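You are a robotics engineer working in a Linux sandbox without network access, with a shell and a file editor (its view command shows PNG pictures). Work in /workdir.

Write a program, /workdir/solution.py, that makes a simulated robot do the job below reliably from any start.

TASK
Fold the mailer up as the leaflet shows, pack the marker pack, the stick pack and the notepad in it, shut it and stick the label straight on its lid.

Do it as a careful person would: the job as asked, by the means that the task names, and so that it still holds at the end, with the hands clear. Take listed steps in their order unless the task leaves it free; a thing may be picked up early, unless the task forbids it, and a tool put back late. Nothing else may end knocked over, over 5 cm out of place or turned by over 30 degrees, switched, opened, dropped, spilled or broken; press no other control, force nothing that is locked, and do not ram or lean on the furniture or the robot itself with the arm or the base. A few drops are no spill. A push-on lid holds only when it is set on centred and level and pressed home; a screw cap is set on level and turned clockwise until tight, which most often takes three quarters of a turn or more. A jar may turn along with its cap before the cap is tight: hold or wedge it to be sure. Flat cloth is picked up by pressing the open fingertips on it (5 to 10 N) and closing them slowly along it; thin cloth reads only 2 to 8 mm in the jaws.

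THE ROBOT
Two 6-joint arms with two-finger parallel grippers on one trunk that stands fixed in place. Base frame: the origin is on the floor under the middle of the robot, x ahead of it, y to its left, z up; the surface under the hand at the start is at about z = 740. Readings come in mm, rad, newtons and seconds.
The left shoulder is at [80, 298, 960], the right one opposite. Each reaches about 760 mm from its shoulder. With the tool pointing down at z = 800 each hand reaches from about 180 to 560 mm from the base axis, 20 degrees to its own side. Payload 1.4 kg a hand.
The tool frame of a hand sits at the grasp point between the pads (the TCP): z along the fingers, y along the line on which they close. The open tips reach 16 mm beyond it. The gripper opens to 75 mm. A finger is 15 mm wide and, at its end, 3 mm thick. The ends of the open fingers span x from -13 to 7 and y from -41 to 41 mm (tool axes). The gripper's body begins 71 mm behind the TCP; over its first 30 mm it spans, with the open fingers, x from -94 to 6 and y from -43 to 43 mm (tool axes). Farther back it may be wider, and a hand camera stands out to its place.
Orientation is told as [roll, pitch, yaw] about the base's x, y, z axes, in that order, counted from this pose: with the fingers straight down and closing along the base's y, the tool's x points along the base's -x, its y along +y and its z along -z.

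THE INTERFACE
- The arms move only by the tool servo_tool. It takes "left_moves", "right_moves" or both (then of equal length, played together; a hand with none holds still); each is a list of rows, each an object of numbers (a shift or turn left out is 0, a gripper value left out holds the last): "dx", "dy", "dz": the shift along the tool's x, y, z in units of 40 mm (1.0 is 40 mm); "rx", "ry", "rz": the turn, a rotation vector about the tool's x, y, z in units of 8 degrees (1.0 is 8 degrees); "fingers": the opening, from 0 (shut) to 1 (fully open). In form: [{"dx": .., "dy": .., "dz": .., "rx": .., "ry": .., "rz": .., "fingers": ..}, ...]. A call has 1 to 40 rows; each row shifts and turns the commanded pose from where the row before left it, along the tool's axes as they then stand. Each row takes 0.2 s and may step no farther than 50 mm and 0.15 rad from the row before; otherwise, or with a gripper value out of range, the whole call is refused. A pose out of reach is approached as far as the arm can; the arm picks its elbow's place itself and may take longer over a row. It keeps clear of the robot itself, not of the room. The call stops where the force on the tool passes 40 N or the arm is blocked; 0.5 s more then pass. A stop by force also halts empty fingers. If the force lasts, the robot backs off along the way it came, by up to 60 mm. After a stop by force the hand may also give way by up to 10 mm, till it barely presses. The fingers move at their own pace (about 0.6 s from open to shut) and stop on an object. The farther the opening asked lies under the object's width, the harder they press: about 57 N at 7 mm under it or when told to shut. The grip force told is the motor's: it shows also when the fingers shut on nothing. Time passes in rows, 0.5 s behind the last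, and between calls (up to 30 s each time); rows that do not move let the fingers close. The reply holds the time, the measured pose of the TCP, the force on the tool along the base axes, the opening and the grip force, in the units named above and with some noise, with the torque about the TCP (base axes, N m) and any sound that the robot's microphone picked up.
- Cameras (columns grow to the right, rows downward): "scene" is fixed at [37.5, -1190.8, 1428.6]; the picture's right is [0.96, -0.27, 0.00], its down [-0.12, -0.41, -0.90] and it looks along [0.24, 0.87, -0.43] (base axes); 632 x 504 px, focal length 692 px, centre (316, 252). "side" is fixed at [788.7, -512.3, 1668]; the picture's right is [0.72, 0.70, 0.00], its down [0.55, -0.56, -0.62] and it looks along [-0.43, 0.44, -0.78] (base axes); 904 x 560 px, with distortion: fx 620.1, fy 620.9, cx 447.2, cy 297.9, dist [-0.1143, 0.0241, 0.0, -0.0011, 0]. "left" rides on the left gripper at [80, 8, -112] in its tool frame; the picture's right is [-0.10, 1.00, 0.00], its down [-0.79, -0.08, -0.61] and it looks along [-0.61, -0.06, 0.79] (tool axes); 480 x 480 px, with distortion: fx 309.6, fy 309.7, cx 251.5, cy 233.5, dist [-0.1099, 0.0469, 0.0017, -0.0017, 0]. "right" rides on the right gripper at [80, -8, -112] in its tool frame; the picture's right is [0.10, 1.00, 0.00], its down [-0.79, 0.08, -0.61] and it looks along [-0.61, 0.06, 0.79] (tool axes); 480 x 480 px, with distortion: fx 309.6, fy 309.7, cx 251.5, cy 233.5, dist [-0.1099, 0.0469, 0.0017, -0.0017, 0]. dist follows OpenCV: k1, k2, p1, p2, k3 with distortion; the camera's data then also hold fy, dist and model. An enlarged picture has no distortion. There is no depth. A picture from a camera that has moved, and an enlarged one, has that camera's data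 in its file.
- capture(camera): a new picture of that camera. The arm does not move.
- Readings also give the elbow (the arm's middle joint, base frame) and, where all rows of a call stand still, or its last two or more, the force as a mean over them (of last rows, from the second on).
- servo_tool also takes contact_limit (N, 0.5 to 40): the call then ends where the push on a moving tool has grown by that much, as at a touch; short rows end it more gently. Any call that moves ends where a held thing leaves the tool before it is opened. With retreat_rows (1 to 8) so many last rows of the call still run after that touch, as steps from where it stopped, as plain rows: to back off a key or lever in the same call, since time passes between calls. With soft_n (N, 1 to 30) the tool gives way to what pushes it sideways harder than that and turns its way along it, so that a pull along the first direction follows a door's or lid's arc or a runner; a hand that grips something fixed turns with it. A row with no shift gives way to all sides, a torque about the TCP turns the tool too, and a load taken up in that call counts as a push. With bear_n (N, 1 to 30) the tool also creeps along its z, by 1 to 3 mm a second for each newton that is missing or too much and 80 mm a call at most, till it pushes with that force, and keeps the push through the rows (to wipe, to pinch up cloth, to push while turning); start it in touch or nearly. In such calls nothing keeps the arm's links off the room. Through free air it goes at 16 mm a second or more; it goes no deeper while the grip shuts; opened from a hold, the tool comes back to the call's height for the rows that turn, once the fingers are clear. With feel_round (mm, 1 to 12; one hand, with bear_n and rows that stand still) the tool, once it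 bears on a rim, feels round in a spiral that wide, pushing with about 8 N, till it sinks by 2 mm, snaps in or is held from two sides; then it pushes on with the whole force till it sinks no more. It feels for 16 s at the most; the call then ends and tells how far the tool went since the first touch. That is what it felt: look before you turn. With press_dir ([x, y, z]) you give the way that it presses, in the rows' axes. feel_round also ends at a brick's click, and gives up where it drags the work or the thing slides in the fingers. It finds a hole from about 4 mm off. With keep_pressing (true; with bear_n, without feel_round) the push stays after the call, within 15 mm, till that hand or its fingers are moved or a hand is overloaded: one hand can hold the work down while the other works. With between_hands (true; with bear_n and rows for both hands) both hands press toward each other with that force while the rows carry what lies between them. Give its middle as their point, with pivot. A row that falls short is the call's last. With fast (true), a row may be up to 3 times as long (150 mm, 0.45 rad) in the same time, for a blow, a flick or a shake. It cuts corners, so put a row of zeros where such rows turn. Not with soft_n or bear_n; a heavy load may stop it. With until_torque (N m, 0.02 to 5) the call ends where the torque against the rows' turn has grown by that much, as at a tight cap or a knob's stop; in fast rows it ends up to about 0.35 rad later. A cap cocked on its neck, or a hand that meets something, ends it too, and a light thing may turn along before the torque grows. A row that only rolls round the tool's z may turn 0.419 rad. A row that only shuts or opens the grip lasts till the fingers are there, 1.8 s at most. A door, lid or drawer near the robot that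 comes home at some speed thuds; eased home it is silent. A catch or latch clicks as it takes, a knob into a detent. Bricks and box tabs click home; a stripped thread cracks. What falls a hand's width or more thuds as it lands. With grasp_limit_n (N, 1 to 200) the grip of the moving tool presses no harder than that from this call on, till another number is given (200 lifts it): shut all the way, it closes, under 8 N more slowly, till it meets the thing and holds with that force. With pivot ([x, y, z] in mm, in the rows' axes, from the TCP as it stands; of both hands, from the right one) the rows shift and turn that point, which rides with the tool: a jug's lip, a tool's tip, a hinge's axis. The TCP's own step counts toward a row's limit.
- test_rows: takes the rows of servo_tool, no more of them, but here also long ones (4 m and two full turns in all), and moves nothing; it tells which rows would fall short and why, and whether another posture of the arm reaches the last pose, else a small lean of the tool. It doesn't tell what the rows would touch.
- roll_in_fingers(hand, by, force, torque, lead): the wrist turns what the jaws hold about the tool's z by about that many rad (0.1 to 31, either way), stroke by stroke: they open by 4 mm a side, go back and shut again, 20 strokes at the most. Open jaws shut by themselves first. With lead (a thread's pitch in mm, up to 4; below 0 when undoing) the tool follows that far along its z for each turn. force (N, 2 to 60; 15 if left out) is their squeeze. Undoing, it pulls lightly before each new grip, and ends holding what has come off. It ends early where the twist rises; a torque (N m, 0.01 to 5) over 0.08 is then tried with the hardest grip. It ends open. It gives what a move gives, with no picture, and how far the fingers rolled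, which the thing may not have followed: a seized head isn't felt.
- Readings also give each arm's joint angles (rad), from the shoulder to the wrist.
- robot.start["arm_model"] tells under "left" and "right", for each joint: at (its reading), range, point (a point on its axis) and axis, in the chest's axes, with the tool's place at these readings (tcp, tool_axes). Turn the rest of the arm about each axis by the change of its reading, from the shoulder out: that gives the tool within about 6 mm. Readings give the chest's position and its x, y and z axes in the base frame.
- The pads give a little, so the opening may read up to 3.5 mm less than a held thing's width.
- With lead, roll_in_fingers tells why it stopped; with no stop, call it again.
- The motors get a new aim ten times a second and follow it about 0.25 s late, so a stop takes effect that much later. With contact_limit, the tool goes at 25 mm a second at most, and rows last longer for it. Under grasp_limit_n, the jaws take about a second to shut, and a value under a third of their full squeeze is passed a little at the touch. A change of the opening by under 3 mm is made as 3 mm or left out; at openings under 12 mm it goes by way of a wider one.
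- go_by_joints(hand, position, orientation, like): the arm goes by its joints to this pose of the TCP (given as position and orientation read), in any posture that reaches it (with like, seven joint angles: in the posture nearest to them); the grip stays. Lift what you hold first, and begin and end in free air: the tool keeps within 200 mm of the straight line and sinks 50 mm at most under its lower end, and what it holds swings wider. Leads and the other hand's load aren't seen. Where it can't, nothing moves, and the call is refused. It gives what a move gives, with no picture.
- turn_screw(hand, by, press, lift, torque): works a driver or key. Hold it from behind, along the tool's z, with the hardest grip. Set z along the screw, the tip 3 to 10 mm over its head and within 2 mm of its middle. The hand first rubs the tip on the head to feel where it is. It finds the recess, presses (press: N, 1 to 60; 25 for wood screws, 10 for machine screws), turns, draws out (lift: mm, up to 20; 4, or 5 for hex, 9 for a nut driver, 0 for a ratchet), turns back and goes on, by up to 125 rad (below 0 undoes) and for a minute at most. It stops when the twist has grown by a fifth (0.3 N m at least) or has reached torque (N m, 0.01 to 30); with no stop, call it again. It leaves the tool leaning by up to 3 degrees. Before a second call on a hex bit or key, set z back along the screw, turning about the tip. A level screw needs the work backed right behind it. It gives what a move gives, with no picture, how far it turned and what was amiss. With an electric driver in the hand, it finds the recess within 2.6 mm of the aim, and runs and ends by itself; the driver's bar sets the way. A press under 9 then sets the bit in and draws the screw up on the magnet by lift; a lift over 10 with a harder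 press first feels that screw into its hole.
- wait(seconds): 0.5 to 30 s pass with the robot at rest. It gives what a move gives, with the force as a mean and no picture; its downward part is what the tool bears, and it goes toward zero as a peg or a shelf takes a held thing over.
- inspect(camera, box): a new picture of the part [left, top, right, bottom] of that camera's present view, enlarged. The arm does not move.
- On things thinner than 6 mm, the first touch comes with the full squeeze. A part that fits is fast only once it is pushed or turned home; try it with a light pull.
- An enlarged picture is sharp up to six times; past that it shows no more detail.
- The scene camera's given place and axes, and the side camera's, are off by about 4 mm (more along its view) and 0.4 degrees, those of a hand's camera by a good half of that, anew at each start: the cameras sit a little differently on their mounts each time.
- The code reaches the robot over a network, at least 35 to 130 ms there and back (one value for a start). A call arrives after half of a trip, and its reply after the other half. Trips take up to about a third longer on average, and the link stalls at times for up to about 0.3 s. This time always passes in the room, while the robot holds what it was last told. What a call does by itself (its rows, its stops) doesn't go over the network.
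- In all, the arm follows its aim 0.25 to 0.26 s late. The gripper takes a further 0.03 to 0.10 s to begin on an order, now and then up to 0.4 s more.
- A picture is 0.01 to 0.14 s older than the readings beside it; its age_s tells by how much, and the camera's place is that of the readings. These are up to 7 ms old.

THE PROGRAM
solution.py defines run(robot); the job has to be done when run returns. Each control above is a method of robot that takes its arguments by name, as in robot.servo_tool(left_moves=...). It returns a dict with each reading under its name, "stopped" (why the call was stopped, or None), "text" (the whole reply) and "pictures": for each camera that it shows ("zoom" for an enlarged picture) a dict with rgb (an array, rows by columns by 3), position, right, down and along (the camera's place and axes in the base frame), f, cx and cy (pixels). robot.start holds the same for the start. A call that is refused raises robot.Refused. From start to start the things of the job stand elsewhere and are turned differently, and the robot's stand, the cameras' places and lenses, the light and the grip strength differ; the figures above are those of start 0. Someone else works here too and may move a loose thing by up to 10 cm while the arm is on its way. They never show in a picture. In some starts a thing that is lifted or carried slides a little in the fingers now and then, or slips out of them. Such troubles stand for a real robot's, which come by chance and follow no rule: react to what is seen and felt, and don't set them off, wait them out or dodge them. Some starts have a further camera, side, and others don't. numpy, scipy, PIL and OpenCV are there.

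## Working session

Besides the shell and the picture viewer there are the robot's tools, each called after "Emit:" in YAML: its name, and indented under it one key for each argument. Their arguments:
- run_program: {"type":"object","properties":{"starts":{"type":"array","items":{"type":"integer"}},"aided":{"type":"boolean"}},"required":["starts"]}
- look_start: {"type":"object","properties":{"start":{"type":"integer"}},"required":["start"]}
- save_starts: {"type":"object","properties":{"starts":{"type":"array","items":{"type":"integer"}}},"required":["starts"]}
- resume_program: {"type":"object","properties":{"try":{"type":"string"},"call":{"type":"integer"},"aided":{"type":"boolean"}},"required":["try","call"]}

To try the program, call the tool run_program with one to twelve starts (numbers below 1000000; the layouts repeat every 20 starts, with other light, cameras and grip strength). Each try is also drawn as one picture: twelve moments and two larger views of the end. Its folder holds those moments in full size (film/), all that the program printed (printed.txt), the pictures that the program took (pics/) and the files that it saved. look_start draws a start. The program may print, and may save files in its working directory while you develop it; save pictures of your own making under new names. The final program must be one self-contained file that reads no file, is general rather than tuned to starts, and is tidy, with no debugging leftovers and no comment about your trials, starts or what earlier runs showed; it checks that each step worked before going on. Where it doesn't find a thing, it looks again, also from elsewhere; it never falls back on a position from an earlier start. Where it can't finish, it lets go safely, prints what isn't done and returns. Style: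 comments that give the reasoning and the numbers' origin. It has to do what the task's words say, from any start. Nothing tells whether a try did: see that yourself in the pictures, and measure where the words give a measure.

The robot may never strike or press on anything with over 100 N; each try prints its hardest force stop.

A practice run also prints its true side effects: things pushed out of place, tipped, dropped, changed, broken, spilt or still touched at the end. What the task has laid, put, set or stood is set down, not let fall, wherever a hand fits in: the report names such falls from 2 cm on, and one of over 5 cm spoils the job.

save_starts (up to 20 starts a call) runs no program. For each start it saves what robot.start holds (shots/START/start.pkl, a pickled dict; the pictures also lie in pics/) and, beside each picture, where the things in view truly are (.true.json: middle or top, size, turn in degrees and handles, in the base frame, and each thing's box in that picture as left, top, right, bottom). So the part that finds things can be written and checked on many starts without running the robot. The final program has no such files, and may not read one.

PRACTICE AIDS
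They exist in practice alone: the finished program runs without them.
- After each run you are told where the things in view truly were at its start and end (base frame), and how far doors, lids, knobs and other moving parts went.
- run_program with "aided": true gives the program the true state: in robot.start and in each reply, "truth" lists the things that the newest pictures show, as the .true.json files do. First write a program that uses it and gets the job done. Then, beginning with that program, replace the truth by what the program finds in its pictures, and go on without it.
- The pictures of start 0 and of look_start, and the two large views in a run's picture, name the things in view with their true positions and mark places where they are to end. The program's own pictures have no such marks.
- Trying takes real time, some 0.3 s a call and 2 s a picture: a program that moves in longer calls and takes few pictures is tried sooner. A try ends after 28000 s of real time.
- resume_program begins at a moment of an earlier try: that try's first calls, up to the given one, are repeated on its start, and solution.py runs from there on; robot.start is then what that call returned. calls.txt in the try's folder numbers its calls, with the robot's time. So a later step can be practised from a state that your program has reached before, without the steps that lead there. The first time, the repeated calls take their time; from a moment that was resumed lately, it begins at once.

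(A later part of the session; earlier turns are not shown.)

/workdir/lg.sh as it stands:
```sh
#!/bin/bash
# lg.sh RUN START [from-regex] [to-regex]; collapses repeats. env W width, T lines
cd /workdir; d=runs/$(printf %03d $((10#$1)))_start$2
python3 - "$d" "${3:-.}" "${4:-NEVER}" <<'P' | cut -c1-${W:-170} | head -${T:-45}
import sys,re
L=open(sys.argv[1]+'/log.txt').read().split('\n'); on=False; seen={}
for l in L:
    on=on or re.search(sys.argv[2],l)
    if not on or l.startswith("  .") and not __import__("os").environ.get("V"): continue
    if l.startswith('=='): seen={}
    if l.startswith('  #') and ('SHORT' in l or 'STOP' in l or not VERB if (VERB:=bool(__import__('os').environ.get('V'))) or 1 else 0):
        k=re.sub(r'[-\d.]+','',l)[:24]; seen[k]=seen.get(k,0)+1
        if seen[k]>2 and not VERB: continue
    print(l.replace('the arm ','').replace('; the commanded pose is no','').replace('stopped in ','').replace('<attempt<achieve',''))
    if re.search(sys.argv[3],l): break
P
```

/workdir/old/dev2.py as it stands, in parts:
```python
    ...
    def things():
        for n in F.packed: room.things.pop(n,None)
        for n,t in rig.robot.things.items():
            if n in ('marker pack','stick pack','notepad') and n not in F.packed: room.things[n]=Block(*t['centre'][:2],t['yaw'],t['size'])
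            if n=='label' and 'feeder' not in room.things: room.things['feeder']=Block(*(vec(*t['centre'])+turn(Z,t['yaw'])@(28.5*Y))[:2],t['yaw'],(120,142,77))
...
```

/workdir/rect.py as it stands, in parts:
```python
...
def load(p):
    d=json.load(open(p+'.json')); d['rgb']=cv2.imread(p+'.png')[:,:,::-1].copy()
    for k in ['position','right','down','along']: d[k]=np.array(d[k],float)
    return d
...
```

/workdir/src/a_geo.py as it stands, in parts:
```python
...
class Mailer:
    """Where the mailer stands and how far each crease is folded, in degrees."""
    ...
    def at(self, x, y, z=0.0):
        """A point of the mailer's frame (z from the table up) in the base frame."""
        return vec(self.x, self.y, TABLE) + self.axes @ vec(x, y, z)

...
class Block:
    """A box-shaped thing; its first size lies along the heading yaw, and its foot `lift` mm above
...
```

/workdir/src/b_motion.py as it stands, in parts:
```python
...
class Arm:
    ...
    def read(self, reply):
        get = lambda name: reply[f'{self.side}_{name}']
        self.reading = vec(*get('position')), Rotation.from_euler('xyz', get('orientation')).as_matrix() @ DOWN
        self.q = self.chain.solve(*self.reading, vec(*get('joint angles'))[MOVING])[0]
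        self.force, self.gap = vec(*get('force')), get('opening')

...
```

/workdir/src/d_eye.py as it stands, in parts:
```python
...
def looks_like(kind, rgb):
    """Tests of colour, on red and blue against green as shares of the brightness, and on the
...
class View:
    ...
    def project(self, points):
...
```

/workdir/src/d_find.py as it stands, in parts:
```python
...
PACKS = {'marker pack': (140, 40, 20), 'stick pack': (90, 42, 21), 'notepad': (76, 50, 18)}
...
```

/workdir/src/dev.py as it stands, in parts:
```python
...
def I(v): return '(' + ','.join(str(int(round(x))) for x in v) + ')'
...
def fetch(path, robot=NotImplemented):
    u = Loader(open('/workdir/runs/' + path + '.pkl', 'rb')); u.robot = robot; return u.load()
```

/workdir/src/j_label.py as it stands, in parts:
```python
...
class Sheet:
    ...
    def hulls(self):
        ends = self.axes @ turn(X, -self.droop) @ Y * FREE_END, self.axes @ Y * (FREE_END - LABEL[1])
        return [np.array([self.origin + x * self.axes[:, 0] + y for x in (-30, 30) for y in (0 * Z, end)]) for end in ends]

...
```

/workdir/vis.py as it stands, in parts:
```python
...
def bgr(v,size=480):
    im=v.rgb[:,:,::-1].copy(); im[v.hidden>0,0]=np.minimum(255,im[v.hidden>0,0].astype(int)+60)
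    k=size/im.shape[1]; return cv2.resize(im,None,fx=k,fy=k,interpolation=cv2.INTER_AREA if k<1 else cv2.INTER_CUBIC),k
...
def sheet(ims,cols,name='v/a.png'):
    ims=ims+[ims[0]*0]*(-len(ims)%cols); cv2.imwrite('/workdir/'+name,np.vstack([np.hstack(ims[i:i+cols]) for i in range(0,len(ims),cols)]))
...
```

```bash
cd /workdir && cat src/d_eye.py; cat exp.py; cat vis.py | head -60
```

```text
# ---------------------------------------------------------------- the cameras

LENS_RAY = unit(vec(-0.37, 0, 0.97))     # in tool axes: the middle of what the fingers leave free
SIDES = 10                               # no outline has more corners


def looks_like(kind, rgb):
    """Tests of colour, on red and blue against green as shares of the brightness, and on the
    brightness against that of the table. The limits lie between the values measured in pictures."""
    red, green, blue = rgb[:3]
    red, blue, light = (red - green) / (red + green + blue + 30), (blue - green) / (red + green + blue + 30), rgb[3]
    if kind == 'card':
        return np.minimum(red, 0) - blue > 0.115
    if kind == 'table':
        return np.maximum(red, blue) < -0.025
    if kind == 'notepad':
        return (red > 0.05) & (blue > -0.02) & (red > blue + 0.045)
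    if kind == 'stick pack':
        return (red > 0.01) & (blue > 0.035) & (blue > red - 0.035)
    grey = (np.maximum(red, blue) > -0.03) & (abs(red) < 0.06) & (abs(blue) < 0.06)
    return grey & {'label': light > 1.25, 'feeder': light < 1.1, 'marker pack': True}[kind]


def camera_pose(picture):
    axes = np.column_stack([picture[name] for name in ('right', 'down', 'along')])
    return vec(*picture['position']), Rotation.from_matrix(axes).as_matrix()


def view_aim(target, heading, slope, distance, roll=0.0, gap=0.0):
    """An aim from which a hand's camera looks at a point: along a heading, so many degrees down."""
    level = vec(cos(heading), sin(heading), 0)
    rot = tool_axes(np.cross(Z, level), leaning(level, 90 - slope - 21)) @ turn(LENS_RAY, roll)
    return Aim(target - distance * rot @ LENS_RAY - rot @ (vec(80, 0, -112) - 16 * Z), rot, gap)


@functools.cache
def rim(outline):
    """For a convex outline: points every 5 mm on it with their outward normals, and its sides as
    rows (normal x, normal y, distance)."""
    corners = np.array(outline, float)
    points, normals, sides = [], [], []
    for a, b in zip(corners, np.roll(corners, -1, 0)):
        normal = unit(vec(b[1] - a[1], a[0] - b[0]))
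        normal *= np.sign(normal @ (a - corners.mean(0)))
        count = int(np.linalg.norm(b - a) / 5)
        points += [a + (b - a) * (i + 0.5) / count for i in range(count)]
        normals += [normal] * count
        sides.append([*normal, normal @ a])
    flat = lambda rows: np.c_[np.reshape(rows, (-1, 2)), np.zeros(len(rows))]
    return flat(points), flat(normals), np.array(sides + sides[:1] * (SIDES - len(sides)))


class Solid:
    """A thing as convex slabs, for casting rays at it."""

    def __init__(self, thing):
        self.slabs = thing.slabs()
        self.rots, self.shifts = (np.array([slab[i] for slab in self.slabs]) for i in (0, 1))
        self.halves = vec(*[slab[3] / 2 for slab in self.slabs])

    def place(self, index, local):
        return np.einsum('nij,nj->ni', self.rots[index], local) + self.shifts[index]

    def hits(self, eye, points):
        """For each ray from the eye through a point and each slab: how far behind the point the ray
        enters the slab, in mm; inf where it misses."""
        sides = np.array([rim(slab[2])[2] for slab in self.slabs])
        faces = np.tile([[0, 0, 1.0], [0, 0, -1]], (len(sides), 1, 1))
        normals = np.concatenate([sides * (1, 1, 0), faces], 1) @ self.rots.transpose(0, 2, 1)
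        room = np.c_[sides[..., 2], self.halves, self.halves] + np.einsum('spk,sk->sp', normals, self.shifts - eye)
        depth = np.linalg.norm(points - eye, axis=1)
        rate = np.tensordot(((points - eye) / depth[:, None]).astype(np.float32), normals.astype(np.float32), (1, 2)) + 1e-9
        reach = room.astype(np.float32) / rate
        enter, leave = np.where(rate < 0, reach, 0).max(2), np.where(rate > 0, reach, np.inf).min(2)
        return np.where(enter < leave, enter - depth[:, None], np.inf)

    def edges(self, eye):
        """Points on the rims of the faces that look toward the eye, as (slab, place in the slab,
        way out of the face across the ray, whether no part of the thing lies beyond)."""
        rims = [rim(slab[2]) for slab in self.slabs]
        index = np.concatenate([np.full(len(points), i) for i, (points, _, _) in enumerate(rims)])
        local, normal = (np.vstack([own[i] for own in rims]) for i in (0, 1))
        facing = np.sign(np.einsum('sk,sk->s', eye - self.shifts, self.rots[:, :, 2]))
        local = local + np.outer((facing * self.halves)[index], Z)
        points, normal = self.place(index, local), np.einsum('nij,nj->ni', self.rots[index], normal)
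        rays = (points - eye) / np.linalg.norm(points - eye, axis=1)[:, None]
        way = np.cross(np.cross(normal, self.rots[index, :, 2]), rays)
        slant = np.linalg.norm(way, axis=1)
        way *= (np.sign((way * normal).sum(1)) / np.maximum(slant, 1e-6))[:, None]
        own = index[:, None] == np.arange(len(self.slabs))
        inside, beyond = (np.where(own, np.inf, self.hits(eye, points + step * way)).min(1) for step in (-1, 3))
        keep = (inside > -1) & (beyond > 8) & (slant > 0.3)
        return index[keep], local[keep], way[keep], np.isinf(beyond[keep])


class Camera:
    def __init__(self, picture, arm):
        self.first, self.arm, self.seat = picture, arm, camera_pose(picture)
        self.error = np.zeros(6)        # how it sits on its mount: shift and turn in its own axes
        self.gains = np.ones(3, np.float32)        # what takes the colour cast out of its pictures
        if arm:
            (position, axes), (tcp, rot) = self.seat, arm.reading
            self.seat = rot.T @ (position - tcp), rot.T @ axes


class View:
    """One picture, and where its camera truly stood: for a hand's camera, at the joint angles q."""

    posed = None, None      # the errors that the pose was last reckoned for, and that pose

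    def __init__(self, camera, picture, q, spheres):
        self.camera, self.rgb, self.q = camera, picture['rgb'], q
        self.lens = picture['f'], picture.get('fy', picture['f']), picture['cx'], picture['cy']
        self.distortion = picture.get('dist')
        self.play = np.zeros(6)         # how far the joints, or a fixed camera, were off for this picture alone
        self.errors = [camera.error, self.play] + ([camera.arm.error] if camera.arm else [])
        self.hidden, self.maps = self.cover(spheres), {}

    def pose(self):
        state = np.concatenate(self.errors).tobytes()
        if state != self.posed[0]:
            camera, (position, axes), error = self.camera, self.camera.seat, self.camera.error + self.play
            if camera.arm:
                tcp, rot = camera.arm.chain.off_by(camera.arm.error).pose(self.q + self.play)
                position, axes, error = tcp + rot @ position, rot @ axes, camera.error
            self.posed = state, (position + axes @ error[:3], axes @ turn(error[3:]))
        return self.posed[1]

    def project(self, points):
        eye, axes = self.pose()
        x, y, z = np.moveaxis((points - eye) @ axes, -1, 0)
        x, y = (np.clip(value / np.maximum(z, 1e-3), -1.2, 1.2) for value in (x, y))
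        if self.distortion is not None:
            k1, k2, p1, p2, k3 = self.distortion
            r = x * x + y * y
            gain = 1 + r * (k1 + r * (k2 + r * k3))
            x, y = x * gain + 2 * p1 * x * y + p2 * (r + 2 * x * x), y * gain + p1 * (r + 2 * y * y) + 2 * p2 * x * y
        return np.stack([self.lens[0] * x + self.lens[2], self.lens[1] * y + self.lens[3]], -1).astype(np.float32)

    def cover(self, spheres):
        """The part of the picture that these spheres may fill."""
        (eye, axes), (fx, fy, cx, cy) = self.pose(), self.lens
        height, width = self.rgb.shape[:2]
        pixels = np.float32(np.dstack(np.meshgrid(np.arange(1.5, width, 4), np.arange(1.5, height, 4))))
        rays = cv2.undistortPoints(pixels.reshape(-1, 1, 2), vec((fx, 0, cx), (0, fy, cy), (0, 0, 1)),
                                   vec(*self.distortion) if self.distortion is not None else None)[:, 0]
        rays = np.c_[rays, np.ones(len(rays), np.float32)]
        centres = (spheres[:, :3] - eye) @ axes
        far = np.linalg.norm(centres, axis=1)
        radii = np.minimum(spheres[:, 3] + 3 + far / 100, 0.9 * far)
        inside = rays / np.linalg.norm(rays, axis=1)[:, None] @ np.float32(centres.T) > np.sqrt(far ** 2 - radii ** 2)
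        return cv2.resize(np.uint8(inside.any(1)).reshape(pixels.shape[:2]), (width, height), interpolation=cv2.INTER_NEAREST)

    def layers(self):
        """Red, green, blue, and the brightness as a multiple of the table's."""
        rgb = self.rgb * self.camera.gains
        light = rgb.sum(2)
        green = looks_like('table', [*np.moveaxis(rgb, 2, 0), light]) & (self.hidden == 0)
        return np.dstack([rgb, light / (np.percentile(light[green], 65) if green.sum() > 3000 else 330)])

    def free(self, pixels):
        return cv2.remap(self.hidden, pixels, None, cv2.INTER_NEAREST, borderValue=1) == 0

    def colours(self, points):
        """The layers at a 2-D array of points, and whether nothing of the robot is before them."""
        pixels = self.project(points)
        layers = cv2.remap(self.layers, pixels, None, cv2.INTER_LINEAR, borderMode=cv2.BORDER_REPLICATE)
        return np.moveaxis(layers, 2, 0), self.free(pixels)

    def votes(self, kind, points):
        """1 for the points that have the colour of this kind, -1 for the others, 0 for unseen ones."""
        rgb, free = self.colours(points)
        return free * (np.float32(2) * looks_like(kind, rgb) - 1)

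    def overlap(self, kind, hulls):
        """How much more of this kind than of others the hulls of these sets of points cover, in pixels of
        a picture of half the size and without distortion."""
        (eye, axes), (fx, fy, cx, cy) = self.pose(), self.lens
        if kind not in self.maps:
            v, u = np.mgrid[:len(self.rgb):2, :self.rgb.shape[1]:2]
            self.maps[kind] = self.votes(kind, eye + np.stack([(u - cx) / fx, (v - cy) / fy, np.ones(u.shape)], -1) @ axes.T)
        mask = np.zeros(self.maps[kind].shape, np.uint8)
        for points in hulls:
            ahead = (points - eye) @ axes
            pixels = ahead[:, :2] / np.maximum(ahead[:, 2:], 20) * (fx, fy) + (cx, cy)
            cv2.fillConvexPoly(mask, cv2.convexHull(np.int32(pixels * 8)), 1, shift=4)
        return self.maps[kind][mask > 0].sum()

    def match(self, solid, reach, inner=False):
        """Looks across each edge of the mailer, so many mm each way, for the nearest step from card
        to something else; with `inner` also, where card lies behind card, for a step in brightness.
        Gives the edge points in sight and the steps' offsets (nan: none)."""
        eye, _ = self.pose()
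        index, local, way, clear = solid.edges(eye)
        points = solid.place(index, local)
        seen = (clear | inner) & self.free(self.project(points[None]))[0] if len(points) else clear
        index, local, way, points, clear = (part[seen] for part in (index, local, way, points, clear))
        if not len(points):
            return index, local, way, np.zeros(0)
        pixel = np.linalg.norm(points - eye, axis=1).mean() / self.lens[0]
        step = max(pixel, 0.5, reach / 25)
        offsets = step * np.arange(-int(reach / step) - 5, int(reach / step) + 6)
        (red, green, blue, _), free = self.colours(points[:, None] + offsets[:, None] * way[:, None])
        yellow, light = np.minimum(red, green) - blue, red + green + blue + 30
        card, clear = yellow / light, clear[:, None]
        drop = np.where(clear, yellow[:, :-2] - yellow[:, 2:], abs(light[:, :-2] - light[:, 2:]))
        before, peak, after = drop[:, 2:-4], drop[:, 3:-3], drop[:, 4:-2]
        strong = np.where(clear, (peak > 0.2 * yellow[:, 1:-7]) & (card[:, 1:-7] > 0.13) & (card[:, 8:] < 0.1), peak > 0.13 * light[:, 4:-4])
        good = (peak >= before) & (peak > after) & strong & free[:, :-8] & free[:, 8:]
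        places = offsets[4:-4] + step * (after - before) / np.maximum(2 * (2 * peak - before - after), 1e-6)
        best = np.where(good, abs(places), np.inf).argmin(1)[:, None]
        found = np.where(good.any(1), np.take_along_axis(places, best, 1)[:, 0], np.nan)
        return index, local, way, found


def fit(thing, loose, views, errors, reaches, inner=False):
    """Moves a thing till its edges lie on those in the views. loose: name -> how far that value may
    be off. errors: (array, spreads) of camera and arm errors that are adjusted, in place, as well.
    Each round looks for edges within one of the reaches. Gives the thing and what is left of the spreads."""
    change = np.zeros(len(loose))
    arrays = [change] + [array for array, _ in errors]
    starts = np.cumsum([0] + [len(array) for array in arrays])
    spread = np.concatenate([list(loose.values())] + [own for _, own in errors])
    solid_at = lambda values: Solid(thing.moved(dict(zip(loose, values))))
    for reach in reaches:
        solid, nudged = solid_at(change), [solid_at(change + 0.01 * e) for e in np.eye(len(loose))]
        rows, offsets = [np.zeros((0, len(spread)))], [np.zeros(0)]
        for view in views:
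            index, local, way, found = view.match(solid, reach, inner)
            index, local, way, found = (part[~np.isnan(found)] for part in (index, local, way, found))
            points, (eye, axes) = solid.place(index, local), view.pose()
            own = np.zeros((len(points), len(spread)))
            for column, other in enumerate(nudged):
                own[:, column] = ((other.place(index, local) - points) * way).sum(1) / 0.01
            for array, start in zip(arrays[1:], starts[1:]):
                if any(array is mine for mine in view.errors):
                    for i in range(len(array)):
                        array[i] += 1e-4
                        eye2, axes2 = view.pose()
                        array[i] -= 1e-4
                        own[:, start + i] = (((points - eye2) @ axes2 @ axes.T + eye - points) * way).sum(1) / 1e-4
            rows.append(own)
            offsets.append(found)
        rows, offsets, now = np.vstack(rows) * spread, np.concatenate(offsets), np.concatenate(arrays) / spread
        step, scale = np.zeros(len(spread)), max(reach / 4, 0.7)
        for _ in range(6):      # neighbouring points share their errors, so each counts as if off by 2 scales
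            weighed = rows.T / (4 * scale ** 2 * (1 + ((offsets - rows @ step) / scale) ** 2))
            normal = weighed @ rows + np.eye(len(spread))
            step = np.linalg.solve(normal, weighed @ offsets - now)
        for array, start in zip(arrays, starts):
            array += (step * spread)[start:start + len(array)]
    left = np.sqrt(np.diag(np.linalg.inv(normal))) * spread
    return thing.moved(dict(zip(loose, change))), dict(zip(loose, left))
def probe(rig, room, eyes):
    F = Folder(rig, room, eyes); spy = rig.robot; rig.verbose = False
    F.look()
    def path_of(box, push, lean, x, pitch, yaw, gap=36):
        crease = Crease(box, 'front', x); rot = turn(Z, yaw) @ crease.pad(lean, -1, pitch)
        at = lambda angle, radius, *force: Aim(crease.at(angle, radius) - CARD / 2 * Z, rot, gap, -1, crease.force(angle, *force))
        return crease, [at(0, 74, 0), at(0, 64, min(push, 8), -5), at(0, 64, push, -4), *[at(a, 64, push, a * .3) for a in (0, 3, 6, 8, 10, 12)]]
    F.hold('right', [(10, 25)], path_of(F.box, 15, 10, -32, 0, 0)[1], 30, 9 * -F.box.axes[:, 1])
    for push, lean, x, pitch, yaw in [(11, 10, -32, 0, 0), (11, 10, -32, 4, 0), (11, 10, -32, -4, 0), (11, 10, -32, 0, 5), (11, 10, -32, 0, -5), (15, 10, -32, 0, 0), (8, 10, -32, 0, 0), (11, 10, -32, 8, 0), (11, 10, -32, -8, 0)] * 2:
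        room.box = Mailer(spy.box.x, spy.box.y, spy.box.yaw)
        crease, path = path_of(F.box, push, lean, x, pitch, yaw); side, holder = 'left', 'right'; arm = rig.arms[side]
        if not room.travel(side, path[0].but(20 * Z), apart=0): log('skip'); continue
        floor = rig.touch(side, path[0].but(5 * Z), force=7) or path[0].but(-6 * Z)
        path = [aim.but(floor.at - path[0].at) for aim in path]; held = F.holding[holder]
        b = held.but(push=held.push + push * .6 * crease.out)
        def st(): p = spy.box.local(arm.here(-1).at); return f"{p[0]:.0f},{np.hypot(p[1] + 64.5, p[2] - floor.at[2] + TABLE):.0f},{p[2] - floor.at[2] + TABLE - 64 * sin(spy.box.folds['front']):.1f}a{spy.box.folds['front']:.0f}"
        rig.go(side, path[1], step=8); out = []
        rig.move({side: path[2], holder: b}, step=10); out.append(st())
        for aim in path[4:]:
            rig.go(side, aim, step=10); out.append(st())
            if spy.box.folds['front'] < 1.5: break
        clear = aim.but(12 * crease.out, push=0 * Z)
        rig.move({side: [clear, clear.but(15 * Z)], holder: held}, step=20)
        log('P', push, pitch, yaw, f'fl{floor.at[2] - TABLE:.1f}', ' '.join(out), f"rest {spy.box.folds['front']:.1f}", f'{spy.box.yaw:.0f}')
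def run(robot):
    drive(robot, [probe], '096_start37/cp_lay')
import glob,types
OFFLINE=True
for f in sorted(glob.glob('/workdir/src/[a-c]_*.py'))+['/workdir/src/d_eye.py','/workdir/src/d_find.py']+sorted(glob.glob('/workdir/src/[e-k]_*.py'))+['/workdir/src/dev.py']: exec(compile(open(f).read(),f,'exec'))
def bgr(v,size=480):
    im=v.rgb[:,:,::-1].copy(); im[v.hidden>0,0]=np.minimum(255,im[v.hidden>0,0].astype(int)+60)
    k=size/im.shape[1]; return cv2.resize(im,None,fx=k,fy=k,interpolation=cv2.INTER_AREA if k<1 else cv2.INTER_CUBIC),k
def dots(im,k,pix,col,r=14):
    for p in pix: cv2.circle(im,tuple(int(x*16) for x in (p+.5)*k-.5),r,col,-1,cv2.LINE_AA,4)
def draw(v,thing=None,reach=3,size=480,text=''):
    im,k=bgr(v,size)
    if thing is not None:
        s=Solid(thing); i,l,w,f=v.match(s,reach)[:4]; pix=v.project(s.place(i,l))
        dots(im,k,pix[np.isnan(f)],(0,0,255)); dots(im,k,pix[abs(f)<1.5],(255,255,255)); dots(im,k,pix[abs(f)>=1.5],(255,0,255))
    out=np.zeros((size,size,3),np.uint8); out[:min(size,im.shape[0])]=im[:size]; cv2.putText(out,text,(3,14),0,.5,(0,255,255),1); return out
def sheet(ims,cols,name='v/a.png'):
    ims=ims+[ims[0]*0]*(-len(ims)%cols); cv2.imwrite('/workdir/'+name,np.vstack([np.hstack(ims[i:i+cols]) for i in range(0,len(ims),cols)]))
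def runs(n): return sorted([d.split('/')[-1] for d in glob.glob(f'/workdir/runs/{n:03d}_*')],key=lambda d:int(d.split('start')[1]))
```

```bash
cd /workdir && grep '^P' runs/100_start37/log.txt | cut -c1-170; for s in 20 25 31 33; do grep -A14 '== lay' runs/096_start$s/log.txt | grep -E 'peel' | cut -c1-150 | head -5; done
```

```text
P 11 0 0 fl-0.8 -33,60,0.1a0 -32,60,1.1a1 rest 1.2 -90
P 11 4 0 fl-0.3 -29,60,-0.7a1 -29,60,0.2a4 -29,60,0.3a7 -29,60,0.1a8 -29,60,0.2a10 -30,60,0.4a12 rest 0.0 -90
P 11 -4 0 fl-0.1 -30,60,0.1a-0 -30,59,1.1a4 -30,59,1.3a7 -29,52,12.6a-0 rest 0.0 -91
P 11 0 5 fl-0.5 -31,60,-0.2a-0 -31,59,0.7a2 -31,60,1.0a6 -31,60,0.9a8 -31,60,0.9a10 -31,60,1.0a11 rest 0.0 -91
P 11 0 -5 fl-0.8 -29,60,0.1a0 -29,60,1.0a2 -29,61,1.4a5 -29,61,1.5a7 -29,61,2.0a9 -23,36,21.8a-0 rest 0.0 -91
P 15 0 0 fl-0.5 -30,59,0.4a0 -30,59,1.5a3 -30,59,1.4a6 -30,59,1.6a8 -31,59,1.6a10 -31,59,1.5a12 rest 0.0 -91
P 8 0 0 fl-1.0 -32,60,0.4a-0 -32,60,1.3a3 -32,60,1.3a6 -32,60,1.3a8 -32,60,1.7a10 -28,41,20.6a0 rest 0.1 -91
P 11 8 0 fl0.5 -32,59,0.5a0 -27,35,11.6a-0 rest 0.0 -91
P 11 -8 0 fl0.1 -32,59,1.0a-0 -32,59,2.1a3 -32,59,2.0a6 -24,36,19.8a0 rest 0.0 -91
P 11 0 0 fl-0.7 -32,59,0.5a0 -32,59,1.5a3 -32,59,1.4a7 -32,59,1.9a8 -32,59,1.7a11 -32,60,1.7a12 rest 0.1 -91
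P 11 4 0 fl-0.1 -32,60,0.4a0 -32,60,1.2a4 -32,60,1.5a6 -28,37,16.8a0 rest 0.1 -91
P 11 -4 0 fl-0.4 -30,60,0.5a0 -30,60,1.3a4 -30,60,1.2a6 -29,60,1.3a7 -30,60,1.7a9 -27,60,1.6a12 rest 0.1 -92
P 11 0 5 fl-0.8 -33,60,0.6a0 -33,60,1.1a4 -33,60,1.3a7 -33,60,1.7a8 -33,60,1.6a10 -33,60,1.2a13 rest 0.0 -92
P 11 0 -5 fl-0.7 -30,61,0.3a-0 -29,61,1.2a3 -30,61,1.3a6 -30,61,1.1a8 -24,39,20.9a0 rest 0.0 -92
P 15 0 0 fl-0.5 -30,59,1.3a-0 -29,59,1.8a4 -29,59,1.9a6 -30,58,2.1a8 -30,59,1.9a10 -30,59,2.1a12 rest 0.1 -92
P 8 0 0 fl-0.9 -30,61,0.5a0 -30,60,1.4a3 -30,60,1.6a7 -30,60,1.5a8 -30,61,1.9a10 -28,43,21.3a0 rest 0.0 -92
P 11 8 0 fl0.4 -35,60,2.2a0 -27,31,14.5a-0 rest 0.0 -92
P 11 -8 0 fl0.2 -24,32,9.2a0 -19,30,16.4a0 rest 0.0 -92
  .#204 peel l(-21,-125,-4) e(-1,3,1) F(1,-8,1) o36    > at=(402,104,-90,0)
  .#205 peel l(-21,-123,-3) e(-1,5,2) F(-3,-15,1) o37 r(29,14,-10) e(4,-11,-11) F(1,6,29) o0    > at=(402,104,-91,0)
  .#206 peel l(-22,-114,28) e(-2,7,3) F(-2,-12,-3) o37 r(29,14,-10) e(4,-11,-11) F(2,6,28) o0    > at=(403,104,-91,0) front=28
  .#208 peel l(-23,-148,11) e(-3,3,2) F(-1,0,3) o36 r(29,19,-9) e(4,-6,-9) F(1,-1,30) o0    > front=12
```

```bash
cd /workdir && V=1 T=70 W=165 ./lg.sh 96 21 '== w\+' 'Broke'
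```

```text
== w+ done, call 819, 2013s real, cpu 98, clock 1423
  .#820 travel l(-308,-143,190) e(-2,-8,0) F(0,0,0) o26    > 
  .#821 travel r(87,-70,84) e(-1,-5,0) F(2,1,3) o26    > 
  .#822 pinch r(60,-65,48) e(-2,-1,1) F(2,-2,1) o26    > 
  .#823 pinch r(57,-63,49) e(-5,2,2) F(0,1,0) o3    > at=(410,15,-94,0)
  .#825 slide_to r(71,-11,48) e(-2,0,1) F(2,-3,4) o3    > at=(442,16,-77,0)
  .#826 withdraw r(60,-65,47) e(-2,-1,0) F(0,0,2) o26    > 
  .#827 withdraw r(84,-65,86) e(-4,-1,2) F(0,0,-2) o26    > 
  .#828 travel l(-160,-48,126) e(-6,-4,-2) F(-1,0,1) o26    > 
  .#831 travel r(-56,-101,173) e(-1,-2,1) F(-3,4,-1) o26    > 
 #835 look4 [442,16,-77] e(-1,1)-0.0 sh0.85 
  .#836 travel r(299,-232,194) e(-4,-5,4) F(-1,-3,-1) o26    > 
  .#837 travel l(-82,-66,77) e(-2,-1,0) F(-1,-3,1) o26    > 
  .#838 pinch l(-52,-65,48) e(-6,-1,1) F(-2,-2,1) o26    > 
  .#839 pinch l(-49,-63,49) e(-3,1,2) F(-2,-2,0) o3    > at=(445,17,-76,0)
  .#841 bear l(-50,-63,48) e(-4,1,0) F(0,0,8) o3    > 
  .#842 bear l(-51,-63,47) e(-5,1,-1) F(3,4,3) o3    > at=(445,18,-76,0)
  .#843 bear l(-52,-64,46) e(-6,0,-1) F(-4,-1,19) o3    > 
  .#844 travel r(116,-77,193) e(-1,0,1) F(1,-4,-1) o26    > 
 #848 look3 [445,18,-76] e(-2,1)-0.1 sh0.86 lid=-0+0
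  .#849 travel r(47,48,258) e(0,-1,-1) F(1,-4,-3) o46    > at=(445,17,-76,0)
  .#850 pinch r(24,62,219) e(-1,-1,-2) F(2,-6,-2) o46    > 
  .#851 pinch r(25,59,215) e(0,-4,-6) F(2,-6,1) o2    > at=(445,18,-76,0) flap=20
  .#853 fold_flap r(25,108,177) e(0,0,7) F(2,-6,4) o2    > at=(446,18,-75,0) lid=-25 flap=114
  .#855 fold_flap r(25,3,193) e(0,-1,2) F(1,4,-1) o2    > at=(446,18,-76,1) front=91 lid=13 flap=69
  .#857 fold_flap r(24,29,194) e(-1,-1,0) F(2,-4,2) o2    > at=(446,17,-76,0) front=90 lid=3 flap=80
  .#858 withdraw r(23,29,193) e(-2,-1,-1) F(1,-2,2) o46    > lid=2 flap=64
  .#859 withdraw r(43,-11,198) e(-3,-1,-1) F(-1,2,-3) o46    > 
  .#860 travel r(112,-83,272) e(-3,2,2) F(0,-3,-2) o46    > back=91
 #864 look3 [446,17,-76] e(-2,2)+0.4 sh0.85 flap=64-0 lid=2+1
  .#865 travel r(19,67,237) e(-1,-1,1) F(1,-5,-2) o46    > 
  .#866 shut r(18,68,210) e(-2,1,4) F(0,-6,-1) o46    > lid=8 flap=71
  .#867 shut r(15,67,197) e(-5,0,9) F(0,-6,6) o46    > lid=11 flap=92
  .#868 shut r(12,37,168) e(-8,-1,6) F(1,4,4) o46    > lid=14 flap=113
  .#869 withdraw l(-49,-68,46) e(-3,0,-1) F(-2,0,2) o26    > 
  .#870 withdraw l(-102,-69,93) e(-4,-2,-1) F(1,2,-1) o26    > 
  .#871 shut r(14,18,153) e(-6,0,6) F(-2,3,5) o46    > lid=27
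  .#872 shut r(16,-6,132) e(-4,-8,-1) F(0,2,2) o46    > at=(448,18,-76,0) lid=48 flap=105
  .#873 shut r(18,-19,114) e(-2,-7,-2) F(0,0,2) o46    > at=(452,15,-76,0) lid=62 flap=100
  .#874 shut r(15,-15,114) e(-5,2,9) F(2,-3,9) o46    > at=(460,20,-75,0) front=91 flap=104
  .#875 shut r(13,-8,114) e(-7,9,18) F(2,-5,10) o46    > at=(466,25,-75,0)
  .#876 shut r(9,-3,108) e(-11,19,21) F(0,-1,12) o46    > at=(467,26,-75,0) front=87 lid=64 flap=98
  .#877 shut r(20,-28,77) e(0,-2,-1) F(-1,-1,4) o64    > at=(456,18,-77,0) front=90 lid=85 flap=60
  .#878 shut r(17,-30,72) e(-3,-2,4) F(5,-4,14) o68    > at=(457,18,-77,0) front=91 lid=87 flap=48
  .#879 bear r(19,-29,72) e(-1,-1,2) F(1,2,11) o68    > flap=47
  .#880 bear r(19,-30,71) e(-1,-2,1) F(1,-1,14) o68    > flap=46
  .#881 bear r(19,-30,71) e(-1,-2,1) F(1,-2,13) o68    > flap=45
  .#882 bear r(19,-30,70) e(-1,-2,1) F(2,-2,18) o68    > flap=44
  .#884 shut r(19,-28,159) e(-1,0,1) F(0,0,-3) o68    > lid=55 flap=53
  .#885 travel l(-155,52,161) e(-4,-1,1) F(-1,-4,-1) o26    > 
  .#888 travel r(-57,-100,205) e(-1,-3,1) F(-5,4,2) o68    > 
 #892 look4 [457,18,-77] e(-1,1)+0.7 sh0.73 lid=55+2 flap=53+37
!! Broke off: could not shut the lid
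```

```bash
cd /workdir && for s in 20 25 31 32 33 34; do echo -- $s; grep -E '#[0-9]+ shut r' runs/096_start$s/log.txt | sed -n 3,9p | sed -E 's/ +\.#[0-9]+ shut r\([-0-9,]+\)//; s/at=\([-0-9,]+\)//; s/ +/ /g; s/ o46//' | tr '\n' '|' | cut -c1-420; echo; done
```

```text
-- 20
 e(-6,3,-3) F(1,-6,1) > lid=14 flap=118 wing-=95| e(-4,1,-4) F(-1,4,5) o45 > lid=30| e(-1,-5,-8) F(-1,3,2) o45 > lid=50 flap=112| e(1,-10,-13) F(-1,2,0) o45 > lid=66 flap=107| e(-1,-7,-10) F(1,-1,6) o45 > lid=73 flap=105 top-=87| e(-2,0,-1) F(2,-5,9) o45 > front=91| e(4,-7,-13) F(0,-2,1) o45 > front=89 lid=86 flap=93 inner+=87|

-- 25
 e(-7,1,2) F(2,5,4) o47 > lid=14 flap=115| e(-6,1,1) F(0,4,5) > lid=28| e(-4,-6,-4) F(-1,1,4) > lid=49 flap=108| e(0,-9,-9) F(-1,2,0) > lid=65 flap=104| e(-1,-6,-7) F(0,0,4) > lid=71 flap=103| e(-2,1,2) F(2,-5,9) > inner+=92| e(1,-7,-9) F(1,-3,3) > lid=85 flap=94|

-- 31
 e(-5,0,1) F(0,5,4) > lid=15 flap=114| e(-3,0,1) F(1,3,4) > lid=29 flap=114| e(-1,-8,-5) F(-1,2,2) > lid=50 flap=106| e(-1,-9,-4) F(1,-1,4) > front=91 lid=62 flap=104| e(1,-8,-7) F(0,0,4) > front=90 lid=71 flap=103| e(-2,-1,3) F(3,-6,8) > front=91 inner+=92| e(2,-8,-9) F(0,-2,3) > front=90 lid=85 flap=94|

-- 32
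 e(-8,0,2) F(1,6,5) > lid=13 flap=116| e(-6,0,2) F(-1,3,4) > lid=27| e(-4,-8,-4) F(-1,2,4) > lid=47 flap=108| e(-1,-10,-10) F(0,1,0) > lid=64 flap=104| e(0,-8,-9) F(0,-3,4) > lid=71 flap=103| e(-1,-1,-1) F(0,-5,7) > front=89 lid=72| e(3,-6,-8) F(0,-3,2) > lid=84 flap=95|

-- 33
 e(-5,-1,-3) F(0,4,5) > lid=16 flap=118 wing-=95| e(-3,0,-3) F(1,2,5) > lid=30| e(0,-7,-9) F(-1,2,2) > lid=51 flap=110| e(2,-12,-15) F(0,2,1) > lid=68 flap=104 inner+=93| e(0,-6,-9) F(3,-2,7) > lid=72| e(-3,-1,1) F(3,-5,10) > front=91 flap=105 top+=86| e(3,-9,-13) F(0,-2,2) > front=89 lid=87 flap=93|

-- 34
 e(-6,0,4) F(0,5,5) > lid=14 flap=114| e(-4,1,3) F(0,4,4) > lid=27 flap=117 top+=93| e(-2,-4,-1) F(0,2,3) > lid=46 flap=112| e(1,-8,-8) F(0,1,1) > lid=64 flap=107| e(1,-7,-7) F(2,-2,4) > lid=71 flap=103| e(0,0,2) F(1,-5,7) > lid=72 top-=91| e(2,-5,-7) F(0,-3,4) > lid=84 flap=95|
```

```bash
cd /workdir && V=1 T=22 W=200 ./lg.sh 96 23 '== walls' 'Broke'; echo; V=1 T=48 W=170 ./lg.sh 96 36 '== walls' 'Broke'
```

```text
== walls done, call 602, 1294s real, cpu 76, clock 1005
  .#603 travel r(333,-145,191) e(1,-5,1) F(1,2,1) o36    > 
  #604 travel l(-331,282,44) e(-2,-4,-6) F(0,-29,-4) o0  IK1  > 
  #605 STOP: row 2 (left hand): the force on the tool passed its limit at 73 N (the readings are from 
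  #605 touch l(-338,276,28) e(-8,-10,-4) F(3,-182,30) o0    > 
  .#605 touch left 30.0
  #606 STOP: row 1 (left hand): was blocked (hand on something outside); the commanded pose is
  #606 nudge l(-335,260,5) e(-7,65,-25) F(11,-14,28) o0    > 
  #607 STOP: row 3 (left hand): the force on the tool passed its limit at 40 N (the readings are from 
  #607 nudge l(-340,235,-10) e(-5,-25,-55) F(1,-1,0) o0  IK4  > 
  #608 STOP: row 24 (left hand): was blockedw the measured one
  #608 travel l(-337,159,268) e(-6,109,-26) F(0,-2,-4) o0    > 
  #609 SHORT left hand : row 1 (row 1: joint 3, 4 at its end (1 is at the shoulder); short by 23.0 mm and 0.052 rad) travel<take_from<above<seek_pack {'l': '(-5,59,1,88,89,-8)', 'r': '(-6,1,112,68,91,
  #610 travel l(-337,159,267) e(-6,109,-27) F(1,-3,-5) o0    > 
 #612 marker pack seen (725,340,60) err (24,8,-3) z10 t0
  #614 SHORT left hand : row 1 (row 1: joint 3, 4 at its end (1 is at the shoulder); short by 13.0 mm and 0.087 rad) travel<reach<nudge<over_pack {'l': '(-5,59,1,88,89,-8)', 'r': '(-6,1,112,68,91,-3)'
  #615 travel l(-336,160,273) e(-5,-144,223) F(0,4,5) o0    > 
  #617 SHORT left hand : row 2 (row 2: joint 3 at its end (1 is at the shoulder); short by 11.0 mm and 0.052 rad) travel<reach<nudge<over_pack {'l': '(-4,59,4,85,89,-12)', 'r': '(-6,1,112,68,91,-3)'}
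  #618 travel l(-337,172,270) e(-5,-133,220) F(1,-3,-4) o0    > 
!! Broke off: the left hand was held up

== walls done, call 641, 1400s real, cpu 85, clock 1112
  .#642 travel r(405,-121,190) e(1,-5,0) F(0,-1,1) o36    > 
  .#643 travel l(-364,222,50) e(-4,1,0) F(1,-4,1) o0    > 
  .#651 touch left 22.5
  .#652 nudge l(-334,155,30) e(-11,17,7) F(-2,4,6) o0    > 
  .#653 nudge l(-336,155,69) e(-2,0,-1) F(-1,0,-3) o0    > 
  .#654 travel l(-327,74,201) e(1,1,1) F(2,-6,-2) o0    > 
 #656 marker pack seen (548,398,86) err (4,5,0) z10 t0
  .#657 travel l(-327,144,77) e(-1,5,-1) F(0,-3,1) o59    > 
 #659 marker pack seen (542,396,88) err (-2,3,2) z10 t0
  .#660 travel l(-324,133,43) e(-1,0,0) F(-1,1,1) o59    > 
  .#661 touch left 19.0
  .#662 carry l(-327,133,26) e(-4,0,1) F(1,2,-2) o59    > 
  .#663 carry l(-326,129,27) e(-3,-4,2) F(-1,3,-2) o0    > 
  .#665 carry l(-326,129,27) e(-3,-4,2) F(0,3,-1) o47    > 
  .#666 carry l(-327,136,104) e(-4,3,-1) F(0,0,-2) o47    > 
  .#667 travel l(-97,-54,171) e(1,3,-1) F(2,3,0) o47    > 
  .#670 travel r(96,-56,171) e(-2,1,0) F(2,-3,0) o36    > 
 #674 look4 [405,72,-90] e(-2,2)-0.2 sh0.91 
  .#675 travel r(407,-119,190) e(3,-3,0) F(0,-3,0) o36    > 
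  .#676 travel l(0,-36,199) e(0,5,0) F(-4,-4,-2) o47    > 
 #678 marker pack in tray true (-321,138,10) turn -4 tilt 0 seen None
  .#679 travel l(-319,62,201) e(3,0,-1) F(1,-6,-3) o47    > 
 #681 marker pack seen (546,395,85) err (4,2,-1) z10 t0
  .#682 travel l(-323,134,80) e(-1,-4,2) F(0,0,0) o59    > 
 #684 marker pack seen (555,405,89) err (12,12,3) z10 t0
  .#686 travel l(-336,149,46) e(-4,3,3) F(0,-6,1) o59    > 
  .#687 touch left 20.5
  .#688 carry l(-335,147,27) e(-3,0,1) F(0,0,-2) o59    > 
  .#689 carry l(-334,144,28) e(-3,-3,2) F(0,-2,-1) o0    > 
  .#691 carry l(-334,145,29) e(-2,-1,3) F(0,6,0) o48    > 
  .#692 carry l(-335,148,103) e(-3,2,-3) F(0,4,-1) o48    > 
  .#693 travel l(-95,-51,173) e(3,6,1) F(1,3,0) o48    > 
  .#696 travel r(96,-57,169) e(-2,-1,-2) F(2,-2,-1) o36    > 
 #700 look4 [405,72,-90] e(-2,2)-0.2 sh0.90 
  .#701 travel r(406,-119,189) e(1,-3,-1) F(1,-3,-2) o36    > 
  .#702 travel l(-1,-36,200) e(-1,5,0) F(-4,-4,-1) o48    > 
 #704 marker pack in tray true (-321,138,10) turn -4 tilt 0 seen None
  .#705 travel l(-330,73,202) e(1,1,1) F(1,-6,-3) o48    > 
 #707 marker pack seen (547,396,86) err (4,4,0) z10 t0
  .#708 travel l(-324,136,74) e(-1,-3,-4) F(-1,5,-1) o57    > 
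 #710 marker pack seen (555,402,88) err (12,9,2) z10 t0
  .#712 travel l(-332,151,46) e(-4,4,3) F(0,-6,0) o57    > 
  .#713 touch left 20.5
  .#714 carry l(-332,147,29) e(-4,0,2) F(0,0,-2) o57    > 
  .#715 carry l(-332,146,30) e(-3,-1,3) F(0,3,-1) o0    > 
  .#717 carry l(-332,145,30) e(-4,-2,3) F(0,8,-2) o47    > 
  .#718 carry l(-331,150,105) e(-3,3,-1) F(-1,6,-2) o47    > 
```

```bash
cd /workdir && cat > k6.py <<'E'
exec(open('vis.py').read())
import json
tiles=[]
for n in range(20):
    f=sorted(glob.glob(f'shots/{n}/pics/*true.json') or glob.glob(f'shots/{n}/*true.json')); T={}
    for g in f:
        d=json.load(open(g))
        for t in (d if isinstance(d,list) else d.get('things',d.get('truth'))): T[t['name']]=t
    im=np.full((230,300,3),255,np.uint8); P=lambda p:np.int32([[150-q[1]/4.6+10,230-(q[0]-100)/3.6*0.78] for q in p])
    for name,t in T.items():
        if name=='mailer':
            for h in Mailer(*t['centre'][:2],t['yaw']).hulls(): cv2.fillConvexPoly(im,P(h),(120,180,220))
        elif 'size' in t and 'centre' in t and not name.startswith('mailer'):
            s=PACKS.get(name,t['size']); b=Block(*t['centre'][:2],t.get('yaw',0),s)
            cv2.polylines(im,[P([b.at(*c) for c in b.outline])],True,{'marker pack':(0,0,0),'stick pack':(200,0,150),'notepad':(0,0,255)}.get(name,(150,150,150)),1,cv2.LINE_AA)
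    cv2.putText(im,str(n),(3,14),0,.5,(0,0,0),1); cv2.circle(im,tuple(P([[80,298]])[0]),3,(255,0,0),-1); cv2.rectangle(im,(0,0),(299,229),(0,0,0)); tiles.append(im)
    print(n,*[f"{k[:4]}{I((*T[k]['centre'][:2],T[k]['yaw']))}" for k in (*PACKS,'label') if k in T])
sheet(tiles,5)
E
python3 k6.py
```

```text
0 mark(563,260,-115) stic(463,258,108) note(357,299,-25) labe(359,-420,-77)
1 mark(487,335,25) stic(247,209,148) note(266,430,-51) labe(256,-389,-79)
2 mark(549,373,176) stic(503,534,-147) note(352,505,48) labe(478,-359,-59)
3 mark(701,332,63) stic(558,290,19) note(425,200,117) labe(405,-472,-52)
4 mark(323,533,-141) stic(453,467,-58) note(234,398,-104) labe(385,-205,-102)
5 mark(561,557,20) stic(541,455,9) note(684,229,-54) labe(489,-236,-95)
6 mark(367,360,-5) stic(522,384,75) note(349,489,118) labe(268,-364,-70)
7 mark(428,473,82) stic(569,283,-34) note(240,435,2) labe(395,-347,-77)
8 mark(471,487,167) stic(312,372,-93) note(303,237,-21) labe(398,-379,-84)
9 mark(607,297,131) stic(335,258,-106) note(605,156,139) labe(458,-408,-78)
10 mark(381,367,177) stic(303,461,122) note(573,277,-10) labe(529,-198,-88)
11 mark(533,319,-98) stic(509,485,-46) note(327,407,-45) labe(284,-310,-97)
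12 mark(467,450,-79) stic(200,309,-99) note(276,427,-102) labe(352,-286,-63)
13 mark(583,262,-63) stic(366,160,176) note(261,206,-70) labe(515,-412,-113)
14 mark(699,331,-55) stic(575,340,-163) note(391,382,-98) labe(639,-242,-122)
15 mark(614,168,-47) stic(480,265,-138) note(381,298,92) labe(581,-488,-82)
16 mark(626,427,85) stic(388,360,128) note(677,264,146) labe(419,-369,-82)
17 mark(402,383,83) stic(519,501,-72) note(234,285,57) labe(289,-285,-99)
18 mark(486,372,124) stic(638,286,-115) note(339,298,-50) labe(462,-426,-115)
19 mark(404,420,45) stic(544,448,0) note(583,337,23) labe(503,-336,-74)
```

View /workdir/v/a.png

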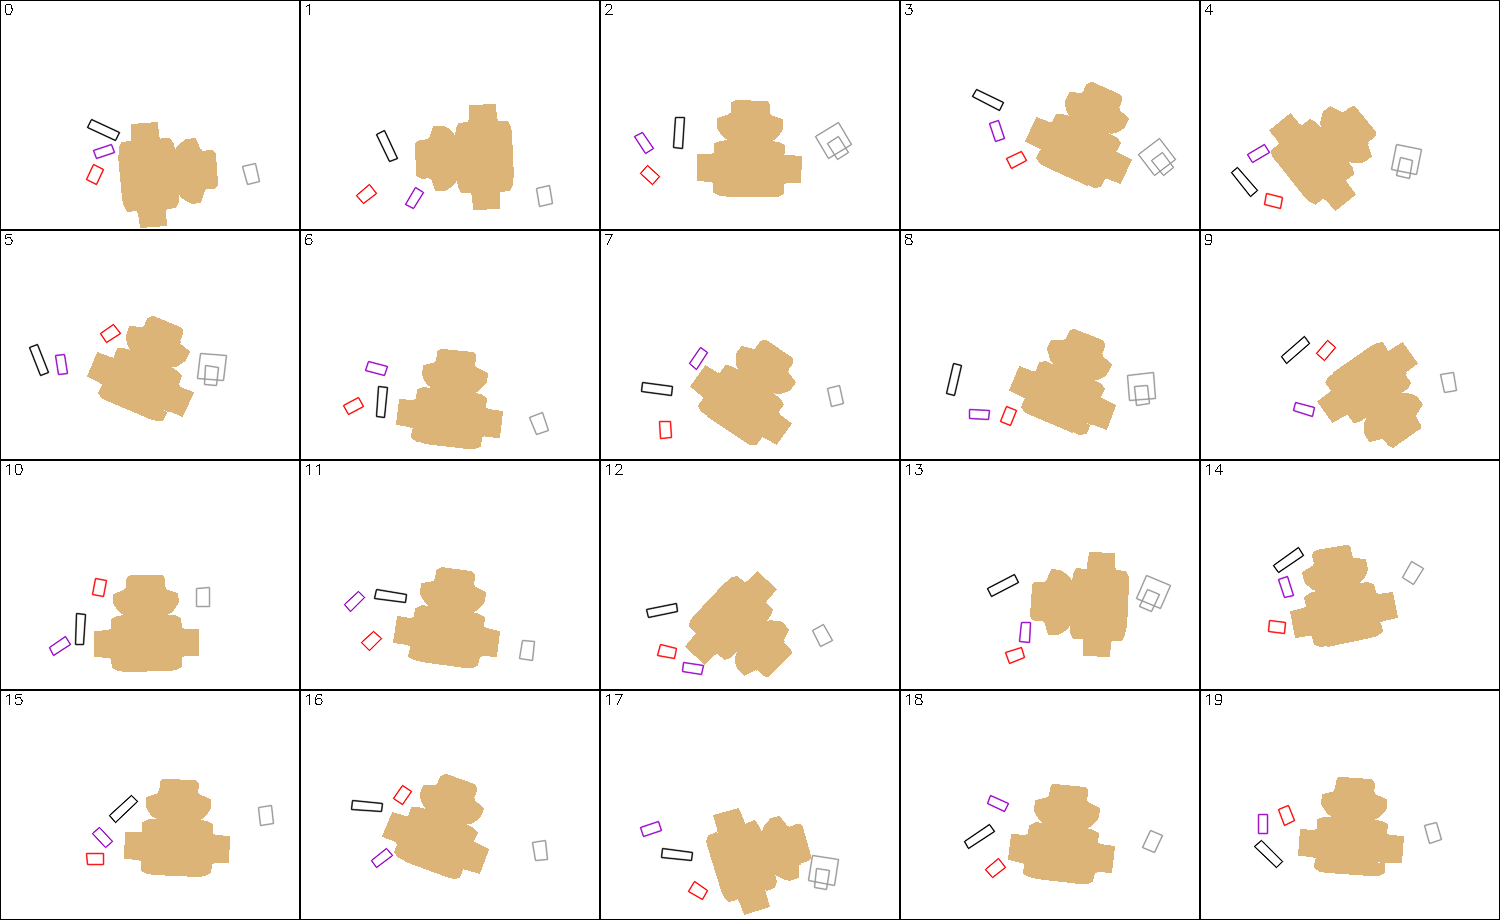

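```bash
cd /workdir && cat > k6.py <<'E'
exec(open('vis.py').read())
R=fetch('096_start36/rec'); ims=[]
for v in R:
    if v.n in (656,659,684,710):
        im,k=bgr(v,480)
        for name in PACKS:
            t=v.things[name]; b=Block(*t['centre'][:2],t['yaw'],PACKS[name])
            cv2.polylines(im,[np.int32(v.project(b.hulls()[0][1::2])*k)],True,(0,255,255),1,cv2.LINE_AA)
        m=looks_like('marker pack',np.moveaxis(v.layers,2,0))&(v.hidden==0)
        im2=im.copy(); im2[m]=(255,0,255); ims.append((im,im2)); print(v.n,[(n[:4],I(v.things[n]['centre']),v.things[n]['yaw']) for n in PACKS])
sheet([a for a,b in ims[:3]]+[b for a,b in ims[:3]],3)
E
python3 k6.py
```

```text
656 [('mark', '(543,393,750)', 86.0), ('stic', '(387,407,750)', 0.0), ('note', '(478,405,749)', 145.0)]
659 [('mark', '(543,393,750)', 86.0), ('stic', '(387,407,750)', 0.0), ('note', '(478,405,749)', 145.0)]
684 [('mark', '(543,393,750)', 86.0), ('stic', '(387,407,750)', 0.0), ('note', '(478,405,749)', 145.0)]
710 [('mark', '(543,393,750)', 86.0), ('stic', '(387,407,750)', 0.0), ('note', '(478,405,749)', 145.0)]
```

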